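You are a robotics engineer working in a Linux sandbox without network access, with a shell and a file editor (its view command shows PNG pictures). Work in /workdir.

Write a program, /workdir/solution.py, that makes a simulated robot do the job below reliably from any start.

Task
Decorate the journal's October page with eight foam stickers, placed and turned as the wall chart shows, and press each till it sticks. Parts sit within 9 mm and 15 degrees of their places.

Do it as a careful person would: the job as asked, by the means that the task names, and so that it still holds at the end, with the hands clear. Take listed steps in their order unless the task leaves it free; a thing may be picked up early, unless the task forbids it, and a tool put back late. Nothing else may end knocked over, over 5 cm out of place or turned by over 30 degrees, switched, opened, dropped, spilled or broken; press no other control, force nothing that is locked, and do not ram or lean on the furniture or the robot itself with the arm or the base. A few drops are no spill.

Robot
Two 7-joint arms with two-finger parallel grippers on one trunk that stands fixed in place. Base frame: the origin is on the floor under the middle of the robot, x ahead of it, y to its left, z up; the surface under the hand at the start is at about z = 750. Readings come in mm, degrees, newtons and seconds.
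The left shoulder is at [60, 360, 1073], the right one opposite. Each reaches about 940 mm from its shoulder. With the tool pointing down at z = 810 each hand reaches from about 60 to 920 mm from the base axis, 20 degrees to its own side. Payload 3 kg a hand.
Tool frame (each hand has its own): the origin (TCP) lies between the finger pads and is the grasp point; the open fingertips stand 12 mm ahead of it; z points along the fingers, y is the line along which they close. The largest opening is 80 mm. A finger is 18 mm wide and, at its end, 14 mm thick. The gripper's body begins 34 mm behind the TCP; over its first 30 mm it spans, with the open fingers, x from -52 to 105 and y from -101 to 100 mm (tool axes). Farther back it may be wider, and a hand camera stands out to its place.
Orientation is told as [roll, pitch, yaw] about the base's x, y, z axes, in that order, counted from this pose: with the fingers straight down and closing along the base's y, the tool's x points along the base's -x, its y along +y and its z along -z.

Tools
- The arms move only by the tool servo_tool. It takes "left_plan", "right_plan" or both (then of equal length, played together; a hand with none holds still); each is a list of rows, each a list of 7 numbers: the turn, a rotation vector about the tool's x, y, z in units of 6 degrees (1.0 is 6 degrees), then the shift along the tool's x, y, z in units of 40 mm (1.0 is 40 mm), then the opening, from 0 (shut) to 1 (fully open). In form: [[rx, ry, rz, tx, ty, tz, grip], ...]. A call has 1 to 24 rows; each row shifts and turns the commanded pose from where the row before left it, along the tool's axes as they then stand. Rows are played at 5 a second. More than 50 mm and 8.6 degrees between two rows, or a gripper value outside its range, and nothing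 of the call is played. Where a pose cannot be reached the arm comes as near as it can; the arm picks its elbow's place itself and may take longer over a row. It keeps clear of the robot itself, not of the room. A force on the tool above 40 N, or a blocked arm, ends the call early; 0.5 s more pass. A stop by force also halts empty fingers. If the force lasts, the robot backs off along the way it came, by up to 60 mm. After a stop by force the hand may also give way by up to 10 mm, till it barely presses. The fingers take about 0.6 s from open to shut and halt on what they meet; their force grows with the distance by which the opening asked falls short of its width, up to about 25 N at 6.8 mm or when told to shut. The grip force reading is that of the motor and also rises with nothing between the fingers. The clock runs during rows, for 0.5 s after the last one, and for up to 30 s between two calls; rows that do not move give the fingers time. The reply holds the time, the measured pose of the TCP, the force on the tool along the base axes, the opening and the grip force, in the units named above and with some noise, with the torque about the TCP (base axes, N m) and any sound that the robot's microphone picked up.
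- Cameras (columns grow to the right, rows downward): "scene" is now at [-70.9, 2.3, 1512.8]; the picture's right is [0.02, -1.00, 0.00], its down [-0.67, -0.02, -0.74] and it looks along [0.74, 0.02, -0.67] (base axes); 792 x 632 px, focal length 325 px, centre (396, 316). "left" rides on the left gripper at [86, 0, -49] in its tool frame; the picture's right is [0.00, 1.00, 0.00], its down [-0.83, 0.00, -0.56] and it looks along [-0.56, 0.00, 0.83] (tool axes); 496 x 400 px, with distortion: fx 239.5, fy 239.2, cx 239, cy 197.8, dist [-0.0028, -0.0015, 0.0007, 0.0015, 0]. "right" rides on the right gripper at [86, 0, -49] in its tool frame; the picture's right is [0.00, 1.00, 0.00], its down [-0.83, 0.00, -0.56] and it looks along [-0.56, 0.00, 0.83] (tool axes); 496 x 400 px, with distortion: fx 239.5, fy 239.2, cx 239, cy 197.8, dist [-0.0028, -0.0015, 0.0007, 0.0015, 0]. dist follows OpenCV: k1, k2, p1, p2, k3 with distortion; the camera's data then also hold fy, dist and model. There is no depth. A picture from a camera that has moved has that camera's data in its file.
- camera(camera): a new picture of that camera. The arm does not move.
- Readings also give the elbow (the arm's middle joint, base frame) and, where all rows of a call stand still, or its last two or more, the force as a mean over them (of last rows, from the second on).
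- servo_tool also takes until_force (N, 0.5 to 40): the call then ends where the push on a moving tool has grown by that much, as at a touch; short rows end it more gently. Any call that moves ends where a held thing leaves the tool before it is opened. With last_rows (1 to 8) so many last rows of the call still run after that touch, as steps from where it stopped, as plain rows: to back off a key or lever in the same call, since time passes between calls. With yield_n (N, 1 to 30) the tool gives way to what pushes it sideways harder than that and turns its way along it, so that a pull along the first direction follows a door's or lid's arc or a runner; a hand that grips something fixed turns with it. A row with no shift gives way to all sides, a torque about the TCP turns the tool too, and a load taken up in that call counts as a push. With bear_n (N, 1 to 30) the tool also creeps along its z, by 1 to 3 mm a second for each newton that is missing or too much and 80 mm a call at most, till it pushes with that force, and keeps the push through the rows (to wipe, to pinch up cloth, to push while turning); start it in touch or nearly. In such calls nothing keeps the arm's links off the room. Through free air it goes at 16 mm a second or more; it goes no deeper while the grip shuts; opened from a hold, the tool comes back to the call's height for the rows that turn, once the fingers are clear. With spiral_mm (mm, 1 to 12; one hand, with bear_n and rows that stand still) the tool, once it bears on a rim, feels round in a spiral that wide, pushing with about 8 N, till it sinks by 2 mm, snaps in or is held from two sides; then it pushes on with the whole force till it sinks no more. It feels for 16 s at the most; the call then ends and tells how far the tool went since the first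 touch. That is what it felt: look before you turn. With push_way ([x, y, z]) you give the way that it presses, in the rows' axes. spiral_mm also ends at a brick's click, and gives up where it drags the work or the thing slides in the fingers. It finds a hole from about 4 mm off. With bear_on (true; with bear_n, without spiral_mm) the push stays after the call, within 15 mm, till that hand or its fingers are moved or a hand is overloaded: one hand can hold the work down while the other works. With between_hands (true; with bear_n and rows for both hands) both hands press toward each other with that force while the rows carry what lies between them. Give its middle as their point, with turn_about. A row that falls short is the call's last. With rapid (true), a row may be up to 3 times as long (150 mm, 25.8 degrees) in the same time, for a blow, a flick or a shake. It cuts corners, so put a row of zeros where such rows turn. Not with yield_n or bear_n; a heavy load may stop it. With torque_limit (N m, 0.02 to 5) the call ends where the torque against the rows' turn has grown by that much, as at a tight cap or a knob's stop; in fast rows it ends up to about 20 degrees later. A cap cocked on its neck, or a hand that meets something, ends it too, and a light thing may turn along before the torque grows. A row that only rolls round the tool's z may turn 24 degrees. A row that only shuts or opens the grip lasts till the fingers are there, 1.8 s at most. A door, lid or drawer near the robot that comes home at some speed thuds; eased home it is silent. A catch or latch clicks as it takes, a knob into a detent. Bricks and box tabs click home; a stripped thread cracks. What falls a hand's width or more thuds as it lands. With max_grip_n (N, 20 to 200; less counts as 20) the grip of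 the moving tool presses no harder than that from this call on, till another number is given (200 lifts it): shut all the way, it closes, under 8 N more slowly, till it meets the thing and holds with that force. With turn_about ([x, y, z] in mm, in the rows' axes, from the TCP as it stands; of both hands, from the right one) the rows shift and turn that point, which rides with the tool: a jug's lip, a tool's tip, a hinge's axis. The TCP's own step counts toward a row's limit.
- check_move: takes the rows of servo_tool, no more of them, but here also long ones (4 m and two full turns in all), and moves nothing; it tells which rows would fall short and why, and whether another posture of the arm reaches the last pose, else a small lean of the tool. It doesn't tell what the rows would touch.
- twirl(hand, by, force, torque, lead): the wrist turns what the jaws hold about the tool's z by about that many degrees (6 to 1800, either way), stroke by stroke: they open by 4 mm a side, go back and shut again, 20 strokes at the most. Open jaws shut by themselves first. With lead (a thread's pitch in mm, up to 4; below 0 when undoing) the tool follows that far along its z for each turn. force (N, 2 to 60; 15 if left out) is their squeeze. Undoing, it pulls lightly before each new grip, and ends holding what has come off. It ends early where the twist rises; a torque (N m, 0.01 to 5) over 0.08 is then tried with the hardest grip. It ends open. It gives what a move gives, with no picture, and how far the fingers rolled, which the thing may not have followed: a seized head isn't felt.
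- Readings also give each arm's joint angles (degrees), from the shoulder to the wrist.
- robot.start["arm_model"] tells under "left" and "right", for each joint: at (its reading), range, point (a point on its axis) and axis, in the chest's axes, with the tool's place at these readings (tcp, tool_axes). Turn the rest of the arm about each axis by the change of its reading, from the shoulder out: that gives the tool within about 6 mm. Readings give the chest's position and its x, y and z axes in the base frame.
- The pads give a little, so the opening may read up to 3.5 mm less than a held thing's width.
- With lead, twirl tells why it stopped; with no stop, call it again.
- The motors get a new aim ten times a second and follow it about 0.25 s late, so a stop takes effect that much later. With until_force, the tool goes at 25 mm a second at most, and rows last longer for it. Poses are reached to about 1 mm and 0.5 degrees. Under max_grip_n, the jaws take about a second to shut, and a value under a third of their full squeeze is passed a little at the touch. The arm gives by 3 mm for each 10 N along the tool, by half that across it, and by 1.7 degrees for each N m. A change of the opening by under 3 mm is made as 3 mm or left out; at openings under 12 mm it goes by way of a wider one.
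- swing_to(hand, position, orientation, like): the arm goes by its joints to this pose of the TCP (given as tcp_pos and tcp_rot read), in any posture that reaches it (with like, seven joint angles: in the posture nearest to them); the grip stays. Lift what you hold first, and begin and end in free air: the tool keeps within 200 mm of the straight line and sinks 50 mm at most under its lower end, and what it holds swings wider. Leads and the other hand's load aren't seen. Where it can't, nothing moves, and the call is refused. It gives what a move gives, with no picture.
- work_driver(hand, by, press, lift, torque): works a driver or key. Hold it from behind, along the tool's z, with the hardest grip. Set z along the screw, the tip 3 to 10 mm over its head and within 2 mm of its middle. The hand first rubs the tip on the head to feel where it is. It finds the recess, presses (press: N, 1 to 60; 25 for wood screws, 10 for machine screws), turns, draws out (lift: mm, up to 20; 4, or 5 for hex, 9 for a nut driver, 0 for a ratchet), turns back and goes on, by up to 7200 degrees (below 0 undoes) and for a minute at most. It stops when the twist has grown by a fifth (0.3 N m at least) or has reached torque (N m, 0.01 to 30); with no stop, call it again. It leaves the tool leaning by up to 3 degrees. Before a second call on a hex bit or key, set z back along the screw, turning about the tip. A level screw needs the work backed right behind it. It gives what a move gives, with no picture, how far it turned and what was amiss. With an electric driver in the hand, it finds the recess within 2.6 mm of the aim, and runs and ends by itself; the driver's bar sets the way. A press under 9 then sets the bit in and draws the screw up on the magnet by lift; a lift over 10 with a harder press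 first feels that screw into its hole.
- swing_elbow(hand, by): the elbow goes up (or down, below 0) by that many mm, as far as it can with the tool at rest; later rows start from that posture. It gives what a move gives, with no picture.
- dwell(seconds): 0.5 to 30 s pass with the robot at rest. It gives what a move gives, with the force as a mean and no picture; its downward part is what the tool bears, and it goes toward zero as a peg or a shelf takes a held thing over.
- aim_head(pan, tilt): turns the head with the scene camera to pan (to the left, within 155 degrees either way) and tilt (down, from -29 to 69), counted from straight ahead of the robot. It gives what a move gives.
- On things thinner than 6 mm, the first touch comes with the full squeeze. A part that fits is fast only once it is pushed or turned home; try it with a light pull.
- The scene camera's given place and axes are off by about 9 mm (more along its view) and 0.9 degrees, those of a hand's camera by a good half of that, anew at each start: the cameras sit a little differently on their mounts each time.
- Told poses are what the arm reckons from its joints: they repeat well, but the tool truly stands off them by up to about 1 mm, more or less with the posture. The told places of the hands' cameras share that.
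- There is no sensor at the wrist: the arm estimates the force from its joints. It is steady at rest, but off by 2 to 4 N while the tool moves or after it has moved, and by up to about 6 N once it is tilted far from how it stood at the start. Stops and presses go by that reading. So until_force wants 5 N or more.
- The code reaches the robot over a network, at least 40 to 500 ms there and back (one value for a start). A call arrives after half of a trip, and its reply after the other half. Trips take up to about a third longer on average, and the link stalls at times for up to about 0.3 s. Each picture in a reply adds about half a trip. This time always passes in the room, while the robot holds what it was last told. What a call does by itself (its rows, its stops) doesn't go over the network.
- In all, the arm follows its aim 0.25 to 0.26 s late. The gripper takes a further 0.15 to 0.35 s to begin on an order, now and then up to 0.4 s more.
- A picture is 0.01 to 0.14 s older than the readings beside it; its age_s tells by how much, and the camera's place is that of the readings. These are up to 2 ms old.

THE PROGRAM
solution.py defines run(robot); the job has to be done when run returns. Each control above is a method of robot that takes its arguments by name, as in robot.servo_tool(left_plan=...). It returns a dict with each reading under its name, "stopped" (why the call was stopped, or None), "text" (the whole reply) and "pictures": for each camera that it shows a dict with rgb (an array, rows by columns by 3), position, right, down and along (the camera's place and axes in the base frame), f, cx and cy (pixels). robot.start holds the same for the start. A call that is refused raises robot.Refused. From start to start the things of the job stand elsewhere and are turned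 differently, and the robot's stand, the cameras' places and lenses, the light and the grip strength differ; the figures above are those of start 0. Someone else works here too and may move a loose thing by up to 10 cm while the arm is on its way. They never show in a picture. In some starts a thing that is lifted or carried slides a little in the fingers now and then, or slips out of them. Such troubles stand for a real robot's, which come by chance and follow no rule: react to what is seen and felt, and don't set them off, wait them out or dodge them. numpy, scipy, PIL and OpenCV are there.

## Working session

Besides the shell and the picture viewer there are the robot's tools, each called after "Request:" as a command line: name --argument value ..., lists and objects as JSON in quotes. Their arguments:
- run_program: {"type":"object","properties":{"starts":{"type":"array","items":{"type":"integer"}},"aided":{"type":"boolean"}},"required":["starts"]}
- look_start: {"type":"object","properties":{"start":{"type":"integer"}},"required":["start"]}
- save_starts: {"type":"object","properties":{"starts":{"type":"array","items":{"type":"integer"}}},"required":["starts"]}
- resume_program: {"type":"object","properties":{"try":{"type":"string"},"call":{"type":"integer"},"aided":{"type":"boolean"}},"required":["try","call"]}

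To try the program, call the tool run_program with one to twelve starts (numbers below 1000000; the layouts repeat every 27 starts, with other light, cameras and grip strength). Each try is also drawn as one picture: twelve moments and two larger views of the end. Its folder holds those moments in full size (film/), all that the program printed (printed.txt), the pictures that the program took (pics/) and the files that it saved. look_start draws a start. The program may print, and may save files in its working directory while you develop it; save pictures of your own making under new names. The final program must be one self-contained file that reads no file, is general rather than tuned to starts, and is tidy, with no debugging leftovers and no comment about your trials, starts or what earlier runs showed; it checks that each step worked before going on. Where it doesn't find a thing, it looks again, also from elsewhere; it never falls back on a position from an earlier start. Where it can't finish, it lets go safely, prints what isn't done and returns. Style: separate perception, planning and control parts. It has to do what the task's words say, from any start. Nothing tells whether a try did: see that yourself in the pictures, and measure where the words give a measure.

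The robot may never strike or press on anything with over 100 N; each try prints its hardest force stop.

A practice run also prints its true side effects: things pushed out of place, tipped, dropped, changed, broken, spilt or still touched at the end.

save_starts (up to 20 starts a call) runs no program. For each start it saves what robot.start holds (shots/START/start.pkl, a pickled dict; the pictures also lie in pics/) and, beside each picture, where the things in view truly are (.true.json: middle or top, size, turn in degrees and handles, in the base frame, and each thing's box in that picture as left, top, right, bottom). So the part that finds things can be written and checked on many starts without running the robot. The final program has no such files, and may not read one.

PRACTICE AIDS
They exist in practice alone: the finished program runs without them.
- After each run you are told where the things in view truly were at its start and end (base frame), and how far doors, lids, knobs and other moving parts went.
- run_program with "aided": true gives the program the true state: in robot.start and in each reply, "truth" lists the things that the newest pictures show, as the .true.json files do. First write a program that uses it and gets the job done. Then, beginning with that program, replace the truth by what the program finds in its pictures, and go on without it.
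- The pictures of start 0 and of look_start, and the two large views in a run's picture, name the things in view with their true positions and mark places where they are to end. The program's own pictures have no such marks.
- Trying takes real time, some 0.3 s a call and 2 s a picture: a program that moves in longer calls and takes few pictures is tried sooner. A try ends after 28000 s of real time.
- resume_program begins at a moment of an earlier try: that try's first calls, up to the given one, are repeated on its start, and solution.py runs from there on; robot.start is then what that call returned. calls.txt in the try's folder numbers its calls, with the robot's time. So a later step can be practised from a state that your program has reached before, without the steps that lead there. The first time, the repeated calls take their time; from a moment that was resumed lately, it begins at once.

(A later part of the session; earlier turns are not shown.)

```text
truly, at the end (base frame, mm): foam ice cream sticker middle [680.0, 320.0, 759.0], turned -80.0 degrees; foam donut sticker middle [690.0, 274.0, 759.0], turned -90.0 degrees; foam ice lolly sticker middle [683.0, 232.0, 759.0], turned -112.0 degrees; foam macaron sticker middle [614.0, 231.0, 759.0], turned -93.0 degrees; foam cupcake sticker middle [531.0, 327.0, 759.0], turned -69.0 degrees; foam cheesecake sticker middle [527.0, 280.0, 759.0], turned -84.0 degrees; foam chocolate cake sticker middle [533.0, 233.0, 759.0], turned -108.0 degrees; foam strawberry sticker middle [577.0, 333.0, 759.0], turned -91.0 degrees; cheesecake sticker middle [557.0, 568.0, 762.0], turned -94.0 degrees; cupcake sticker middle [558.0, 598.0, 762.0], turned -94.0 degrees; donut sticker middle [606.0, 591.0, 759.0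], turned -94.0 degrees; macaron sticker middle [563.0, 529.0, 761.0], turned -91.0 degrees; sticker book cover middle [570.0, 545.0, 757.0], turned to -0.0 degrees (shut 0.0, open 175.0); ice cream sticker middle [617.0, 536.0, 758.0], turned -94.0 degrees; sticker pack middle [633.0, 559.0, 757.0], turned -94.0 degrees; sticker book middle [570.0, 545.0, 753.0], turned -93.0 degrees
truly, parts that move: thermal printer design dial turns from -45 (shut) to 45 (open) degrees: -0 at the start, -0 to -0 on the way, -0 at the end; thermal printer power switch slides from 0 (shut) to 10 (open) mm: 0 at the start, 0 to 0 on the way, 0 at the end; print key slides from 0 (shut) to 2 (open) mm: -0 at the start, -0 to -0 on the way, -0 at the end; sticker sheet fold turns from 0 (shut) to 70 (open) degrees: 0 at the start, 0 to 0 on the way, 0 at the end; sticker pack end flap turns from 0 (shut) to 178 (open) degrees: -0 at the start, -0 to -0 on the way, -0 at the end; sticker sheet fold turns from 0 (shut) to 70 (open) degrees: -0 at the start, -0 to -0 on the way, -0 at the end; sticker sheet fold turns from 0 (shut) to 70 (open) degrees: 0 at the start, 0 to 0 on the way, 0 at the end; sticker book cover turns from 0 (shut) to 175 (open) degrees: -0 at the start, -0 to -0 on the way, -0 at the end
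Done: the sticker for 28 mm from the page's left and 30 mm from its top, off by 1.0 mm and 0 degrees.
Done: the sticker for 77 mm from the page's left and 24 mm from its top, off by 1.1 mm and 1 degrees.
Done: the sticker for 120 mm from the page's left and 33 mm from its top, off by 1.4 mm and 3 degrees.
Done: the sticker for 119 mm from the page's left and 99 mm from its top, off by 2.1 mm and 4 degrees.
Done: the sticker for 19 mm from the page's left and 135 mm from its top, off by 3.2 mm and 2 degrees.
Done: the sticker for 23 mm from the page's left and 183 mm from its top, off by 2.4 mm and 1 degrees.
Done: the sticker for 68 mm from the page's left and 185 mm from its top, off by 0.9 mm and 1 degrees.
Done: the sticker for 117 mm from the page's left and 180 mm from its top, off by 2.0 mm and 2 degrees.

start 3006: the program ran to its end; ended at 924 s after 471 calls; force stops 0; side effects: none; picture: runs/032_start3006/film.png
truly, at the start (base frame, mm): foam ice cream sticker middle [833.0, -56.0, 780.0], turned -71.0 degrees; foam donut sticker middle [694.0, -44.0, 780.0], turned -71.0 degrees; foam ice lolly sticker middle [750.0, -25.0, 780.0], turned -71.0 degrees; foam macaron sticker middle [815.0, -3.0, 780.0], turned -71.0 degrees; foam cupcake sticker middle [729.0, -150.0, 780.0], turned -71.0 degrees; foam cheesecake sticker middle [768.0, -78.0, 780.0], turned -71.0 degrees; foam chocolate cake sticker middle [786.0, -131.0, 780.0], turned -71.0 degrees; foam strawberry sticker middle [712.0, -97.0, 780.0], turned -71.0 degrees; thermal printer design dial middle [629.0, -252.0, 807.0], turned to -0.0 degrees (shut -45.0, open 45.0); print key middle [627.0, -280.0, 802.0], slid to -0.0 (shut 0.0, open 2.0); thermal printer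 power switch middle [625.0, -299.0, 805.0], slid to 0.0 (shut 0.0, open 10.0); pencil middle [560.0, -100.0, 754.0], turned -12.0 degrees; magenta gel pen cap middle [658.0, 103.0, 885.0], turned 67.0 degrees; thermal printer middle [642.0, -280.0, 778.0], turned -90.0 degrees; thermal printer lid middle [699.0, -280.0, 805.0], turned to -0.0 degrees (shut 0.0, open 105.0); purple pen cap middle [554.0, -1.0, 755.0], turned 29.0 degrees
truly, at the end (base frame, mm): foam ice cream sticker middle [677.0, 269.0, 759.0], turned -80.0 degrees; foam donut sticker middle [686.0, 226.0, 759.0], turned -93.0 degrees; foam ice lolly sticker middle [680.0, 181.0, 759.0], turned -113.0 degrees; foam macaron sticker middle [612.0, 181.0, 759.0], turned -90.0 degrees; foam cupcake sticker middle [528.0, 275.0, 759.0], turned -69.0 degrees; foam cheesecake sticker middle [523.0, 231.0, 759.0], turned -89.0 degrees; foam chocolate cake sticker middle [530.0, 186.0, 759.0], turned -111.0 degrees; foam strawberry sticker middle [576.0, 280.0, 759.0], turned -91.0 degrees; donut sticker middle [606.0, 541.0, 759.0], turned -94.0 degrees; washi tape roll middle [535.0, 618.0, 757.0], turned -20.0 degrees; sticker pack middle [633.0, 509.0, 757.0], turned -94.0 degrees; sticker book cover middle [570.0, 495.0, 757.0], turned to -0.0 degrees (shut 0.0, open 175.0); macaron sticker middle [563.0, 479.0, 761.0], turned -91.0 degrees; ice cream sticker middle [617.0, 486.0, 758.0], turned -94.0 degrees; sticker book middle [570.0, 495.0, 753.0], turned -94.0 degrees; gold tassel middle [503.0, 495.0, 751.0], turned -70.0 degrees
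truly, parts that move: thermal printer design dial turns from -45 (shut) to 45 (open) degrees: -0 at the start, -0 to -0 on the way, -0 at the end; print key slides from 0 (shut) to 2 (open) mm: -0 at the start, -0 to -0 on the way, -0 at the end; thermal printer power switch slides from 0 (shut) to 10 (open) mm: 0 at the start, 0 to 0 on the way, 0 at the end; thermal printer lid turns from 0 (shut) to 105 (open) degrees: -0 at the start, -0 to -0 on the way, -0 at the end; sticker sheet fold turns from 0 (shut) to 70 (open) degrees: 0 at the start, 0 to 0 on the way, -0 at the end; sticker sheet fold turns from 0 (shut) to 70 (open) degrees: 0 at the start, 0 to 0 on the way, 0 at the end; sticker pack end flap turns from 0 (shut) to 178 (open) degrees: -0 at the start, -0 to -0 on the way, -0 at the end; sticker sheet fold turns from 0 (shut) to 70 (open) degrees: -0 at the start, -0 to -0 on the way, -0 at the end
Done: the sticker for 28 mm from the page's left and 30 mm from its top, off by 0.7 mm and 0 degrees.
Done: the sticker for 77 mm from the page's left and 24 mm from its top, off by 2.9 mm and 3 degrees.
Done: the sticker for 120 mm from the page's left and 33 mm from its top, off by 1.6 mm and 3 degrees.
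Done: the sticker for 119 mm from the page's left and 99 mm from its top, off by 0.5 mm and 1 degrees.
Done: the sticker for 19 mm from the page's left and 136 mm from its top, off by 0.7 mm and 1 degrees.
Done: the sticker for 23 mm from the page's left and 183 mm from its top, off by 0.5 mm and 0 degrees.
Done: the sticker for 68 mm from the page's left and 185 mm from its top, off by 1.6 mm and 0 degrees.
Done: the sticker for 117 mm from the page's left and 180 mm from its top, off by 2.0 mm and 1 degrees.

start 3007: the program ran to its end; ended at 998 s after 440 calls; force stops 0; side effects: none; picture: runs/032_start3007/film.png
truly, at the start (base frame, mm): foam ice cream sticker middle [828.0, 9.0, 780.0], turned -96.0 degrees; foam donut sticker middle [706.0, 78.0, 780.0], turned -96.0 degrees; foam ice lolly sticker middle [766.0, 72.0, 780.0], turned -96.0 degrees; foam macaron sticker middle [834.0, 65.0, 780.0], turned -96.0 degrees; foam cupcake sticker middle [695.0, -33.0, 780.0], turned -96.0 degrees; foam cheesecake sticker middle [760.0, 16.0, 780.0], turned -96.0 degrees; foam chocolate cake sticker middle [754.0, -39.0, 780.0], turned -96.0 degrees; foam strawberry sticker middle [701.0, 23.0, 780.0], turned -96.0 degrees; thermal printer design dial middle [629.0, -152.0, 807.0], turned to -0.0 degrees (shut -45.0, open 45.0); print key middle [627.0, -180.0, 802.0], slid to -0.0 (shut 0.0, open 2.0); thermal printer power switch middle [625.0, -199.0, 805.0], slid to 0.0 (shut 0.0, open 10.0); thermal printer lid middle [699.0, -180.0, 805.0], turned to -0.0 degrees (shut 0.0, open 105.0); thermal printer middle [642.0, -180.0, 778.0], turned -90.0 degrees; grey fineliner cap middle [704.0, 247.0, 879.0], turned 170.0 degrees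; magenta gel pen cap middle [658.0, 203.0, 885.0], turned 67.0 degrees; pink highlighter cap middle [675.0, 235.0, 866.0], turned 77.0 degrees
truly, at the end (base frame, mm): foam ice cream sticker middle [678.0, 370.0, 759.0], turned -80.0 degrees; foam donut sticker middle [687.0, 323.0, 759.0], turned -90.0 degrees; foam ice lolly sticker middle [680.0, 282.0, 759.0], turned -113.0 degrees; foam macaron sticker middle [614.0, 280.0, 759.0], turned -88.0 degrees; foam cupcake sticker middle [528.0, 373.0, 759.0], turned -69.0 degrees; foam cheesecake sticker middle [524.0, 329.0, 759.0], turned -88.0 degrees; foam chocolate cake sticker middle [532.0, 284.0, 759.0], turned -110.0 degrees; foam strawberry sticker middle [576.0, 381.0, 759.0], turned -90.0 degrees; macaron sticker middle [563.0, 579.0, 761.0], turned -91.0 degrees; cheesecake sticker middle [557.0, 618.0, 762.0], turned -94.0 degrees; ice cream sticker middle [617.0, 586.0, 758.0], turned -94.0 degrees; sticker book cover middle [570.0, 595.0, 757.0], turned to -0.0 degrees (shut 0.0, open 175.0); tracker page fold middle [606.0, 522.0, 758.0], turned to 0.9 degrees (shut 0.0, open 60.0); sticker book middle [570.0, 595.0, 753.0], turned -94.0 degrees; sticker pack middle [633.0, 609.0, 757.0], turned -94.0 degrees; cupcake sticker middle [558.0, 648.0, 762.0], turned -94.0 degrees
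truly, parts that move: thermal printer design dial turns from -45 (shut) to 45 (open) degrees: -0 at the start, -0 to -0 on the way, -0 at the end; print key slides from 0 (shut) to 2 (open) mm: -0 at the start, -0 to -0 on the way, -0 at the end; thermal printer power switch slides from 0 (shut) to 10 (open) mm: 0 at the start, 0 to 0 on the way, 0 at the end; thermal printer lid turns from 0 (shut) to 105 (open) degrees: -0 at the start, -0 to -0 on the way, -0 at the end; sticker sheet fold turns from 0 (shut) to 70 (open) degrees: 0 at the start, 0 to 0 on the way, 0 at the end; sticker sheet fold turns from 0 (shut) to 70 (open) degrees: 0 at the start, 0 to 0 on the way, 0 at the end; sticker pack end flap turns from 0 (shut) to 178 (open) degrees: -0 at the start, -0 to -0 on the way, -0 at the end; sticker book cover turns from 0 (shut) to 175 (open) degrees: -0 at the start, -0 to -0 on the way, -0 at the end
Done: the sticker for 28 mm from the page's left and 30 mm from its top, off by 1.4 mm and 0 degrees.
Done: the sticker for 77 mm from the page's left and 24 mm from its top, off by 0.7 mm and 0 degrees.
Done: the sticker for 120 mm from the page's left and 33 mm from its top, off by 1.2 mm and 3 degrees.
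Done: the sticker for 119 mm from the page's left and 99 mm from its top, off by 0.5 mm and 2 degrees.
Done: the sticker for 19 mm from the page's left and 135 mm from its top, off by 0.9 mm and 0 degrees.
Done: the sticker for 23 mm from the page's left and 183 mm from its top, off by 1.7 mm and 1 degrees.
Done: the sticker for 68 mm from the page's left and 185 mm from its top, off by 1.5 mm and 1 degrees.
Done: the sticker for 117 mm from the page's left and 180 mm from its top, off by 0.7 mm and 0 degrees.

start 3008: the program ran to its end; ended at 1071 s after 489 calls; force stops 0; side effects: none; picture: runs/032_start3008/film.png
truly, at the start (base frame, mm): foam ice cream sticker middle [830.0, -138.0, 780.0], turned -101.0 degrees; foam donut sticker middle [714.0, -59.0, 780.0], turned -101.0 degrees; foam ice lolly sticker middle [773.0, -70.0, 780.0], turned -101.0 degrees; foam macaron sticker middle [840.0, -83.0, 780.0], turned -101.0 degrees; foam cupcake sticker middle [693.0, -169.0, 780.0], turned -101.0 degrees; foam cheesecake sticker middle [762.0, -125.0, 780.0], turned -101.0 degrees; foam chocolate cake sticker middle [752.0, -180.0, 780.0], turned -101.0 degrees; foam strawberry sticker middle [703.0, -114.0, 780.0], turned -101.0 degrees; magenta gel pen cap middle [658.0, 53.0, 885.0], turned 67.0 degrees; pink highlighter cap middle [675.0, 85.0, 866.0], turned 77.0 degrees; grey fineliner cap middle [704.0, 97.0, 879.0], turned 170.0 degrees; black fineliner cap middle [669.0, 29.0, 879.0], turned 64.0 degrees; blue fineliner cap middle [693.0, 18.0, 879.0], turned 82.0 degrees; mint highlighter cap middle [728.0, 75.0, 866.0], turned 119.0 degrees; lilac highlighter cap middle [724.0, 35.0, 866.0], turned 78.0 degrees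; magenta gel pen middle [668.0, 54.0, 827.0], turned 67.0 degrees
truly, at the end (base frame, mm): foam ice cream sticker middle [680.0, 219.0, 759.0], turned -79.0 degrees; foam donut sticker middle [689.0, 174.0, 759.0], turned -88.0 degrees; foam ice lolly sticker middle [681.0, 131.0, 759.0], turned -112.0 degrees; foam macaron sticker middle [614.0, 131.0, 759.0], turned -88.0 degrees; foam cupcake sticker middle [530.0, 223.0, 759.0], turned -70.0 degrees; foam cheesecake sticker middle [526.0, 180.0, 759.0], turned -89.0 degrees; foam chocolate cake sticker middle [531.0, 132.0, 759.0], turned -112.0 degrees; foam strawberry sticker middle [577.0, 231.0, 759.0], turned -90.0 degrees; washi tape roll middle [535.0, 568.0, 757.0], turned -20.0 degrees; cupcake sticker middle [558.0, 498.0, 762.0], turned -94.0 degrees; donut sticker middle [606.0, 491.0, 759.0], turned -94.0 degrees; star sticker sheet middle [600.0, 640.0, 750.0], turned -97.0 degrees; sticker pack middle [633.0, 459.0, 757.0], turned -94.0 degrees; sticker book cover middle [570.0, 445.0, 757.0], turned to -0.0 degrees (shut 0.0, open 175.0); ice cream sticker middle [617.0, 436.0, 758.0], turned -94.0 degrees; macaron sticker middle [563.0, 429.0, 761.0], turned -91.0 degrees
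truly, parts that move: thermal printer design dial turns from -45 (shut) to 45 (open) degrees: -0 at the start, -0 to -0 on the way, -0 at the end; sticker sheet fold turns from 0 (shut) to 70 (open) degrees: 0 at the start, 0 to 0 on the way, -0 at the end; sticker pack end flap turns from 0 (shut) to 178 (open) degrees: -0 at the start, -0 to -0 on the way, -0 at the end; sticker sheet fold turns from 0 (shut) to 70 (open) degrees: 0 at the start, 0 to 0 on the way, 0 at the end; sticker sheet fold turns from 0 (shut) to 70 (open) degrees: -0 at the start, -0 to -0 on the way, -0 at the end; thermal printer power switch slides from 0 (shut) to 10 (open) mm: 0 at the start, 0 to 0 on the way, 0 at the end; print key slides from 0 (shut) to 2 (open) mm: -0 at the start, -0 to -0 on the way, -0 at the end; thermal printer lid turns from 0 (shut) to 105 (open) degrees: -0 at the start, -0 to -0 on the way, -0 at the end
Done: the sticker for 28 mm from the page's left and 30 mm from its top, off by 0.8 mm and 0 degrees.
Done: the sticker for 77 mm from the page's left and 24 mm from its top, off by 1.1 mm and 2 degrees.
Done: the sticker for 120 mm from the page's left and 33 mm from its top, off by 0.9 mm and 3 degrees.
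Done: the sticker for 119 mm from the page's left and 99 mm from its top, off by 0.7 mm and 2 degrees.
Done: the sticker for 19 mm from the page's left and 135 mm from its top, off by 0.9 mm and 0 degrees.
Done: the sticker for 23 mm from the page's left and 183 mm from its top, off by 1.1 mm and 0 degrees.
Done: the sticker for 68 mm from the page's left and 185 mm from its top, off by 0.7 mm and 0 degrees.
Done: the sticker for 117 mm from the page's left and 180 mm from its top, off by 2.7 mm and 2 degrees.

start 3009: the program ran to its end; ended at 814 s after 431 calls; force stops 0; side effects: none; picture: runs/032_start3009/film.png
truly, at the start (base frame, mm): foam ice cream sticker middle [817.0, -30.0, 780.0], turned -93.0 degrees; foam donut sticker middle [692.0, 32.0, 780.0], turned -93.0 degrees; foam ice lolly sticker middle [752.0, 29.0, 780.0], turned -93.0 degrees; foam macaron sticker middle [820.0, 26.0, 780.0], turned -93.0 degrees; foam cupcake sticker middle [686.0, -79.0, 780.0], turned -93.0 degrees; foam cheesecake sticker middle [749.0, -27.0, 780.0], turned -93.0 degrees; foam chocolate cake sticker middle [746.0, -83.0, 780.0], turned -93.0 degrees; foam strawberry sticker middle [689.0, -24.0, 780.0], turned -93.0 degrees; magenta gel pen cap middle [658.0, 153.0, 885.0], turned 67.0 degrees; pink highlighter cap middle [675.0, 185.0, 866.0], turned 77.0 degrees; grey fineliner cap middle [704.0, 197.0, 879.0], turned 170.0 degrees; black fineliner cap middle [669.0, 129.0, 879.0], turned 64.0 degrees; blue fineliner cap middle [693.0, 118.0, 879.0], turned 82.0 degrees; magenta gel pen middle [668.0, 154.0, 827.0], turned 67.0 degrees; mint highlighter cap middle [728.0, 175.0, 866.0], turned 119.0 degrees; pink highlighter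 middle [680.0, 178.0, 818.0], turned 77.0 degrees
truly, at the end (base frame, mm): foam ice cream sticker middle [679.0, 320.0, 759.0], turned -80.0 degrees; foam donut sticker middle [688.0, 274.0, 759.0], turned -95.0 degrees; foam ice lolly sticker middle [681.0, 232.0, 759.0], turned -112.0 degrees; foam macaron sticker middle [615.0, 231.0, 759.0], turned -89.0 degrees; foam cupcake sticker middle [530.0, 324.0, 759.0], turned -69.0 degrees; foam cheesecake sticker middle [526.0, 278.0, 759.0], turned -91.0 degrees; foam chocolate cake sticker middle [531.0, 232.0, 759.0], turned -110.0 degrees; foam strawberry sticker middle [576.0, 332.0, 759.0], turned -90.0 degrees; donut sticker middle [606.0, 591.0, 759.0], turned -94.0 degrees; macaron sticker middle [563.0, 529.0, 761.0], turned -91.0 degrees; clear sticker sheet middle [618.0, 560.0, 758.0], turned -94.0 degrees; sticker book cover middle [570.0, 545.0, 757.0], turned to -0.0 degrees (shut 0.0, open 175.0); ice cream sticker middle [617.0, 536.0, 758.0], turned -94.0 degrees; sticker pack middle [633.0, 559.0, 757.0], turned -94.0 degrees; sticker book middle [570.0, 545.0, 753.0], turned -93.0 degrees; sticker sheet fold middle [662.0, 557.0, 755.0], turned to 0.0 degrees (shut 0.0, open 70.0)
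truly, parts that move: thermal printer design dial turns from -45 (shut) to 45 (open) degrees: -0 at the start, -0 to -0 on the way, -0 at the end; print key slides from 0 (shut) to 2 (open) mm: -0 at the start, -0 to -0 on the way, -0 at the end; thermal printer power switch slides from 0 (shut) to 10 (open) mm: 0 at the start, 0 to 0 on the way, 0 at the end; sticker sheet fold turns from 0 (shut) to 70 (open) degrees: 0 at the start, 0 to 0 on the way, 0 at the end; sticker pack end flap turns from 0 (shut) to 178 (open) degrees: -0 at the start, -0 to -0 on the way, -0 at the end; sticker sheet fold turns from 0 (shut) to 70 (open) degrees: -0 at the start, -0 to -0 on the way, -0 at the end; sticker book cover turns from 0 (shut) to 175 (open) degrees: -0 at the start, -0 to -0 on the way, -0 at the end; sticker sheet fold turns from 0 (shut) to 70 (open) degrees: 0 at the start, 0 to 0 on the way, 0 at the end
Done: the sticker for 28 mm from the page's left and 30 mm from its top, off by 1.1 mm and 0 degrees.
Done: the sticker for 77 mm from the page's left and 24 mm from its top, off by 1.4 mm and 5 degrees.
Done: the sticker for 120 mm from the page's left and 33 mm from its top, off by 1.8 mm and 3 degrees.
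Done: the sticker for 119 mm from the page's left and 99 mm from its top, off by 1.1 mm and 1 degrees.
Done: the sticker for 19 mm from the page's left and 136 mm from its top, off by 1.2 mm and 0 degrees.
Done: the sticker for 23 mm from the page's left and 183 mm from its top, off by 1.2 mm and 0 degrees.
Done: the sticker for 68 mm from the page's left and 185 mm from its top, off by 2.6 mm and 2 degrees.
Done: the sticker for 117 mm from the page's left and 180 mm from its top, off by 2.2 mm and 0 degrees.

start 3010: the program ran to its end; ended at 2065 s after 1241 calls; force stops 0; side effects: none; picture: runs/032_start3010/film.png
truly, at the start (base frame, mm): foam ice cream sticker middle [817.0, -88.0, 780.0], turned -87.0 degrees; foam donut sticker middle [686.0, -39.0, 780.0], turned -87.0 degrees; foam ice lolly sticker middle [746.0, -36.0, 780.0], turned -87.0 degrees; foam macaron sticker middle [814.0, -32.0, 780.0], turned -87.0 degrees; foam cupcake sticker middle [692.0, -150.0, 780.0], turned -87.0 degrees; foam cheesecake sticker middle [749.0, -91.0, 780.0], turned -87.0 degrees; foam chocolate cake sticker middle [752.0, -147.0, 780.0], turned -87.0 degrees; foam strawberry sticker middle [689.0, -95.0, 780.0], turned -87.0 degrees; grey fineliner cap middle [704.0, 147.0, 879.0], turned 170.0 degrees; magenta gel pen cap middle [658.0, 103.0, 885.0], turned 67.0 degrees; pink highlighter cap middle [675.0, 135.0, 866.0], turned 77.0 degrees; black fineliner cap middle [669.0, 79.0, 879.0], turned 64.0 degrees; mint highlighter cap middle [728.0, 125.0, 866.0], turned 119.0 degrees; blue fineliner cap middle [693.0, 68.0, 879.0], turned 82.0 degrees; lilac highlighter cap middle [724.0, 85.0, 866.0], turned 78.0 degrees; grey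 fineliner middle [703.0, 138.0, 824.0], turned 170.0 degrees
truly, at the end (base frame, mm): foam ice cream sticker middle [679.0, 269.0, 759.0], turned -79.0 degrees; foam donut sticker middle [691.0, 224.0, 759.0], turned -86.0 degrees; foam ice lolly sticker middle [683.0, 182.0, 759.0], turned -108.0 degrees; foam macaron sticker middle [616.0, 179.0, 759.0], turned -89.0 degrees; foam cupcake sticker middle [530.0, 272.0, 759.0], turned -69.0 degrees; foam cheesecake sticker middle [527.0, 227.0, 759.0], turned -88.0 degrees; foam chocolate cake sticker middle [534.0, 180.0, 759.0], turned -105.0 degrees; foam strawberry sticker middle [560.0, 191.0, 759.0], turned 0.0 degrees; cupcake sticker middle [558.0, 548.0, 762.0], turned -94.0 degrees; donut sticker middle [606.0, 541.0, 759.0], turned -94.0 degrees; washi tape roll middle [535.0, 618.0, 757.0], turned -20.0 degrees; sticker pack middle [633.0, 509.0, 757.0], turned -94.0 degrees; sticker book cover middle [570.0, 495.0, 757.0], turned to -0.0 degrees (shut 0.0, open 175.0); macaron sticker middle [562.0, 479.0, 761.0], turned -91.0 degrees; ice cream sticker middle [617.0, 486.0, 758.0], turned -94.0 degrees; sticker book middle [570.0, 495.0, 753.0], turned -94.0 degrees
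truly, parts that move: thermal printer design dial turns from -45 (shut) to 45 (open) degrees: -0 at the start, -0 to -0 on the way, -0 at the end; print key slides from 0 (shut) to 2 (open) mm: -0 at the start, -0 to -0 on the way, -0 at the end; sticker book cover turns from 0 (shut) to 175 (open) degrees: -0 at the start, -0 to -0 on the way, -0 at the end; thermal printer power switch slides from 0 (shut) to 10 (open) mm: 0 at the start, 0 to 0 on the way, 0 at the end; sticker sheet fold turns from 0 (shut) to 70 (open) degrees: 0 at the start, 0 to 0 on the way, 0 at the end; sticker pack end flap turns from 0 (shut) to 178 (open) degrees: -0 at the start, -0 to -0 on the way, -0 at the end; sticker sheet fold turns from 0 (shut) to 70 (open) degrees: -0 at the start, -0 to -0 on the way, -0 at the end; sticker sheet fold turns from 0 (shut) to 70 (open) degrees: 0 at the start, 0 to 0 on the way, 0 at the end
Done: the sticker for 28 mm from the page's left and 30 mm from its top, off by 1.3 mm and 0 degrees.
Done: the sticker for 77 mm from the page's left and 24 mm from its top, off by 2.4 mm and 4 degrees.
Done: the sticker for 120 mm from the page's left and 33 mm from its top, off by 1.6 mm and 1 degrees.
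Done: the sticker for 119 mm from the page's left and 100 mm from its top, off by 0.5 mm and 0 degrees.
Not done: the sticker for 19 mm from the page's left and 135 mm from its top: it couldn't be brought to its place.
Done: the sticker for 23 mm from the page's left and 183 mm from its top, off by 1.1 mm and 0 degrees.
Done: the sticker for 68 mm from the page's left and 185 mm from its top, off by 0.8 mm and 0 degrees.
Done: the sticker for 117 mm from the page's left and 180 mm from its top, off by 1.1 mm and 5 degrees.

start 3011: the program ran to its end; ended at 1754 s after 808 calls; force stops 0; side effects: pencil was pushed out of place; picture: runs/032_start3011/film.png
truly, at the start (base frame, mm): foam ice cream sticker middle [851.0, 14.0, 780.0], turned -89.0 degrees; foam donut sticker middle [721.0, 67.0, 780.0], turned -89.0 degrees; foam ice lolly sticker middle [781.0, 68.0, 780.0], turned -89.0 degrees; foam macaron sticker middle [849.0, 69.0, 780.0], turned -89.0 degrees; foam cupcake sticker middle [724.0, -45.0, 780.0], turned -89.0 degrees; foam cheesecake sticker middle [783.0, 12.0, 780.0], turned -89.0 degrees; foam chocolate cake sticker middle [784.0, -44.0, 780.0], turned -89.0 degrees; foam strawberry sticker middle [723.0, 11.0, 780.0], turned -89.0 degrees; magenta gel pen cap middle [658.0, 203.0, 885.0], turned 67.0 degrees; pink highlighter cap middle [675.0, 235.0, 866.0], turned 77.0 degrees; grey fineliner cap middle [704.0, 247.0, 879.0], turned 170.0 degrees; black fineliner cap middle [669.0, 179.0, 879.0], turned 64.0 degrees; blue fineliner cap middle [693.0, 168.0, 879.0], turned 82.0 degrees; mint highlighter cap middle [728.0, 225.0, 866.0], turned 119.0 degrees; lilac highlighter cap middle [724.0, 185.0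, 866.0], turned 78.0 degrees; magenta gel pen middle [668.0, 204.0, 827.0], turned 67.0 degrees
truly, at the end (base frame, mm): foam ice cream sticker middle [680.0, 369.0, 759.0], turned -80.0 degrees; foam donut sticker middle [689.0, 325.0, 759.0], turned -88.0 degrees; foam ice lolly sticker middle [545.0, 313.0, 759.0], turned -110.0 degrees; foam macaron sticker middle [614.0, 281.0, 759.0], turned -92.0 degrees; foam cupcake sticker middle [529.0, 374.0, 759.0], turned -69.0 degrees; foam cheesecake sticker middle [783.0, 12.0, 780.0], turned -89.0 degrees; foam chocolate cake sticker middle [530.0, 286.0, 759.0], turned -109.0 degrees; foam strawberry sticker middle [576.0, 381.0, 759.0], turned -89.0 degrees; macaron sticker middle [563.0, 579.0, 761.0], turned -91.0 degrees; sticker sheet fold middle [572.0, 613.0, 761.0], turned to 0.0 degrees (shut 0.0, open 70.0); cheesecake sticker middle [557.0, 618.0, 762.0], turned -94.0 degrees; ice cream sticker middle [617.0, 586.0, 758.0], turned -94.0 degrees; sticker book cover middle [570.0, 595.0, 757.0], turned to -0.0 degrees (shut 0.0, open 175.0); tracker page fold middle [607.0, 523.0, 758.0], turned to 0.9 degrees (shut 0.0, open 60.0); clear sticker sheet middle [618.0, 610.0, 758.0], turned -94.0 degrees; sticker book middle [570.0, 595.0, 753.0], turned -93.0 degrees
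truly, parts that move: thermal printer power switch slides from 0 (shut) to 10 (open) mm: 0 at the start, 0 to 0 on the way, 0 at the end; thermal printer design dial turns from -45 (shut) to 45 (open) degrees: -0 at the start, -0 to -0 on the way, -0 at the end; print key slides from 0 (shut) to 2 (open) mm: -0 at the start, -0 to -0 on the way, -0 at the end; sticker book cover turns from 0 (shut) to 175 (open) degrees: -0 at the start, -0 to -0 on the way, -0 at the end; tracker page fold turns from 0 (shut) to 60 (open) degrees: 0.9 at the start, 0 to 0.9 on the way, 0.9 at the end; thermal printer lid turns from 0 (shut) to 105 (open) degrees: -0 at the start, -0 to -0 on the way, -0 at the end; october page turns from 0 (shut) to 178 (open) degrees: -0 at the start, -0 to -0 on the way, -0 at the end; tracker page turns from 0 (shut) to 124 (open) degrees: -0.3 at the start, -1.3 to -0.3 on the way, -1.3 at the end
Done: the sticker for 28 mm from the page's left and 30 mm from its top, off by 0.7 mm and 0 degrees.
Done: the sticker for 77 mm from the page's left and 24 mm from its top, off by 1.5 mm and 2 degrees.
Not done: the sticker for 120 mm from the page's left and 33 mm from its top: it couldn't be brought to its place.
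Done: the sticker for 119 mm from the page's left and 99 mm from its top, off by 0.1 mm and 2 degrees.
Done: the sticker for 19 mm from the page's left and 136 mm from its top, off by 0.8 mm and 1 degrees.
Done: the sticker for 23 mm from the page's left and 183 mm from its top, off by 2.1 mm and 1 degrees.
Not done: the sticker for 68 mm from the page's left and 185 mm from its top: another sticker lies in its place.
Done: the sticker for 117 mm from the page's left and 180 mm from its top, off by 2.4 mm and 1 degrees.
```

```bash
cd /workdir; ls runs/032_start3000 runs/032_start3000/film; ls runs/032_start3000/pics | wc -l; ls runs/032_start3000/pics | tail -4; sed -n 1,6p runs/032_start3000/calls.txt | cut -c1-250; grep -n -i "stop\|force" runs/032_start3000/calls.txt | cut -c1-200 | tail -5; cat dev/pics_between.py dev/mont.py
```

```text
runs/032_start3000:
calls.txt
film
film.png
pics
printed.txt
solution.py

runs/032_start3000/film:
00_0s.png
01_38s.png
02_97s.png
03_142s.png
04_233s.png
05_322s.png
06_497s.png
07_686s.png
08_853s.png
09_998s.png
10_1229s.png
11_1365s.png
410
828_left.json
828_left.png
830_left.json
830_left.png
1 3.6 s servo_tool
2 5.9 s servo_tool
3 7.9 s servo_tool
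4 11.1 s servo_tool
5 11.1 s camera
6 12.3 s servo_tool
import sys,glob,os
d=sys.argv[1]; t0,t1=map(float,sys.argv[2:4])
L=[l.split() for l in open(d+'/calls.txt') if l.split()[-1]=='camera']
pics=sorted((f for f in glob.glob(d+'/pics/*.png') if '/000_' not in f),key=lambda f:int(os.path.basename(f).split('_')[0]))
for l,f in zip(L,pics):
    t=float([x for x in l[1:] if x.replace('.','').isdigit()][0])
    if t0<=t<=t1: print(f, *( [t] if len(sys.argv)>4 else []))
import sys, pickle, cv2, numpy as np
def load(p):
    if p.endswith('.pkl'): return cv2.cvtColor(pickle.load(open(p,'rb'))['rgb'], cv2.COLOR_RGB2BGR)
    return cv2.imread(p)
out, cols, sc = sys.argv[1], int(sys.argv[2]), float(sys.argv[3])
ims=[]
for p in sys.argv[4:]:
    im=load(p)
    if im.shape[:2]==(400,496): im=im[::-1,::-1]
    im=cv2.resize(im,None,fx=sc,fy=sc,interpolation=cv2.INTER_CUBIC if sc>=1 else cv2.INTER_AREA)
    cv2.putText(im,p.split('/')[-1],(4,14),0,0.45,(0,255,255),1)
    ims.append(im)
H=max(i.shape[0] for i in ims); W=max(i.shape[1] for i in ims)
rows=(len(ims)+cols-1)//cols
g=np.zeros((rows*H,cols*W,3),np.uint8)
for k,i in enumerate(ims): g[k//cols*H:k//cols*H+i.shape[0],k%cols*W:k%cols*W+i.shape[1]]=i
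cv2.imwrite(out,g)
```

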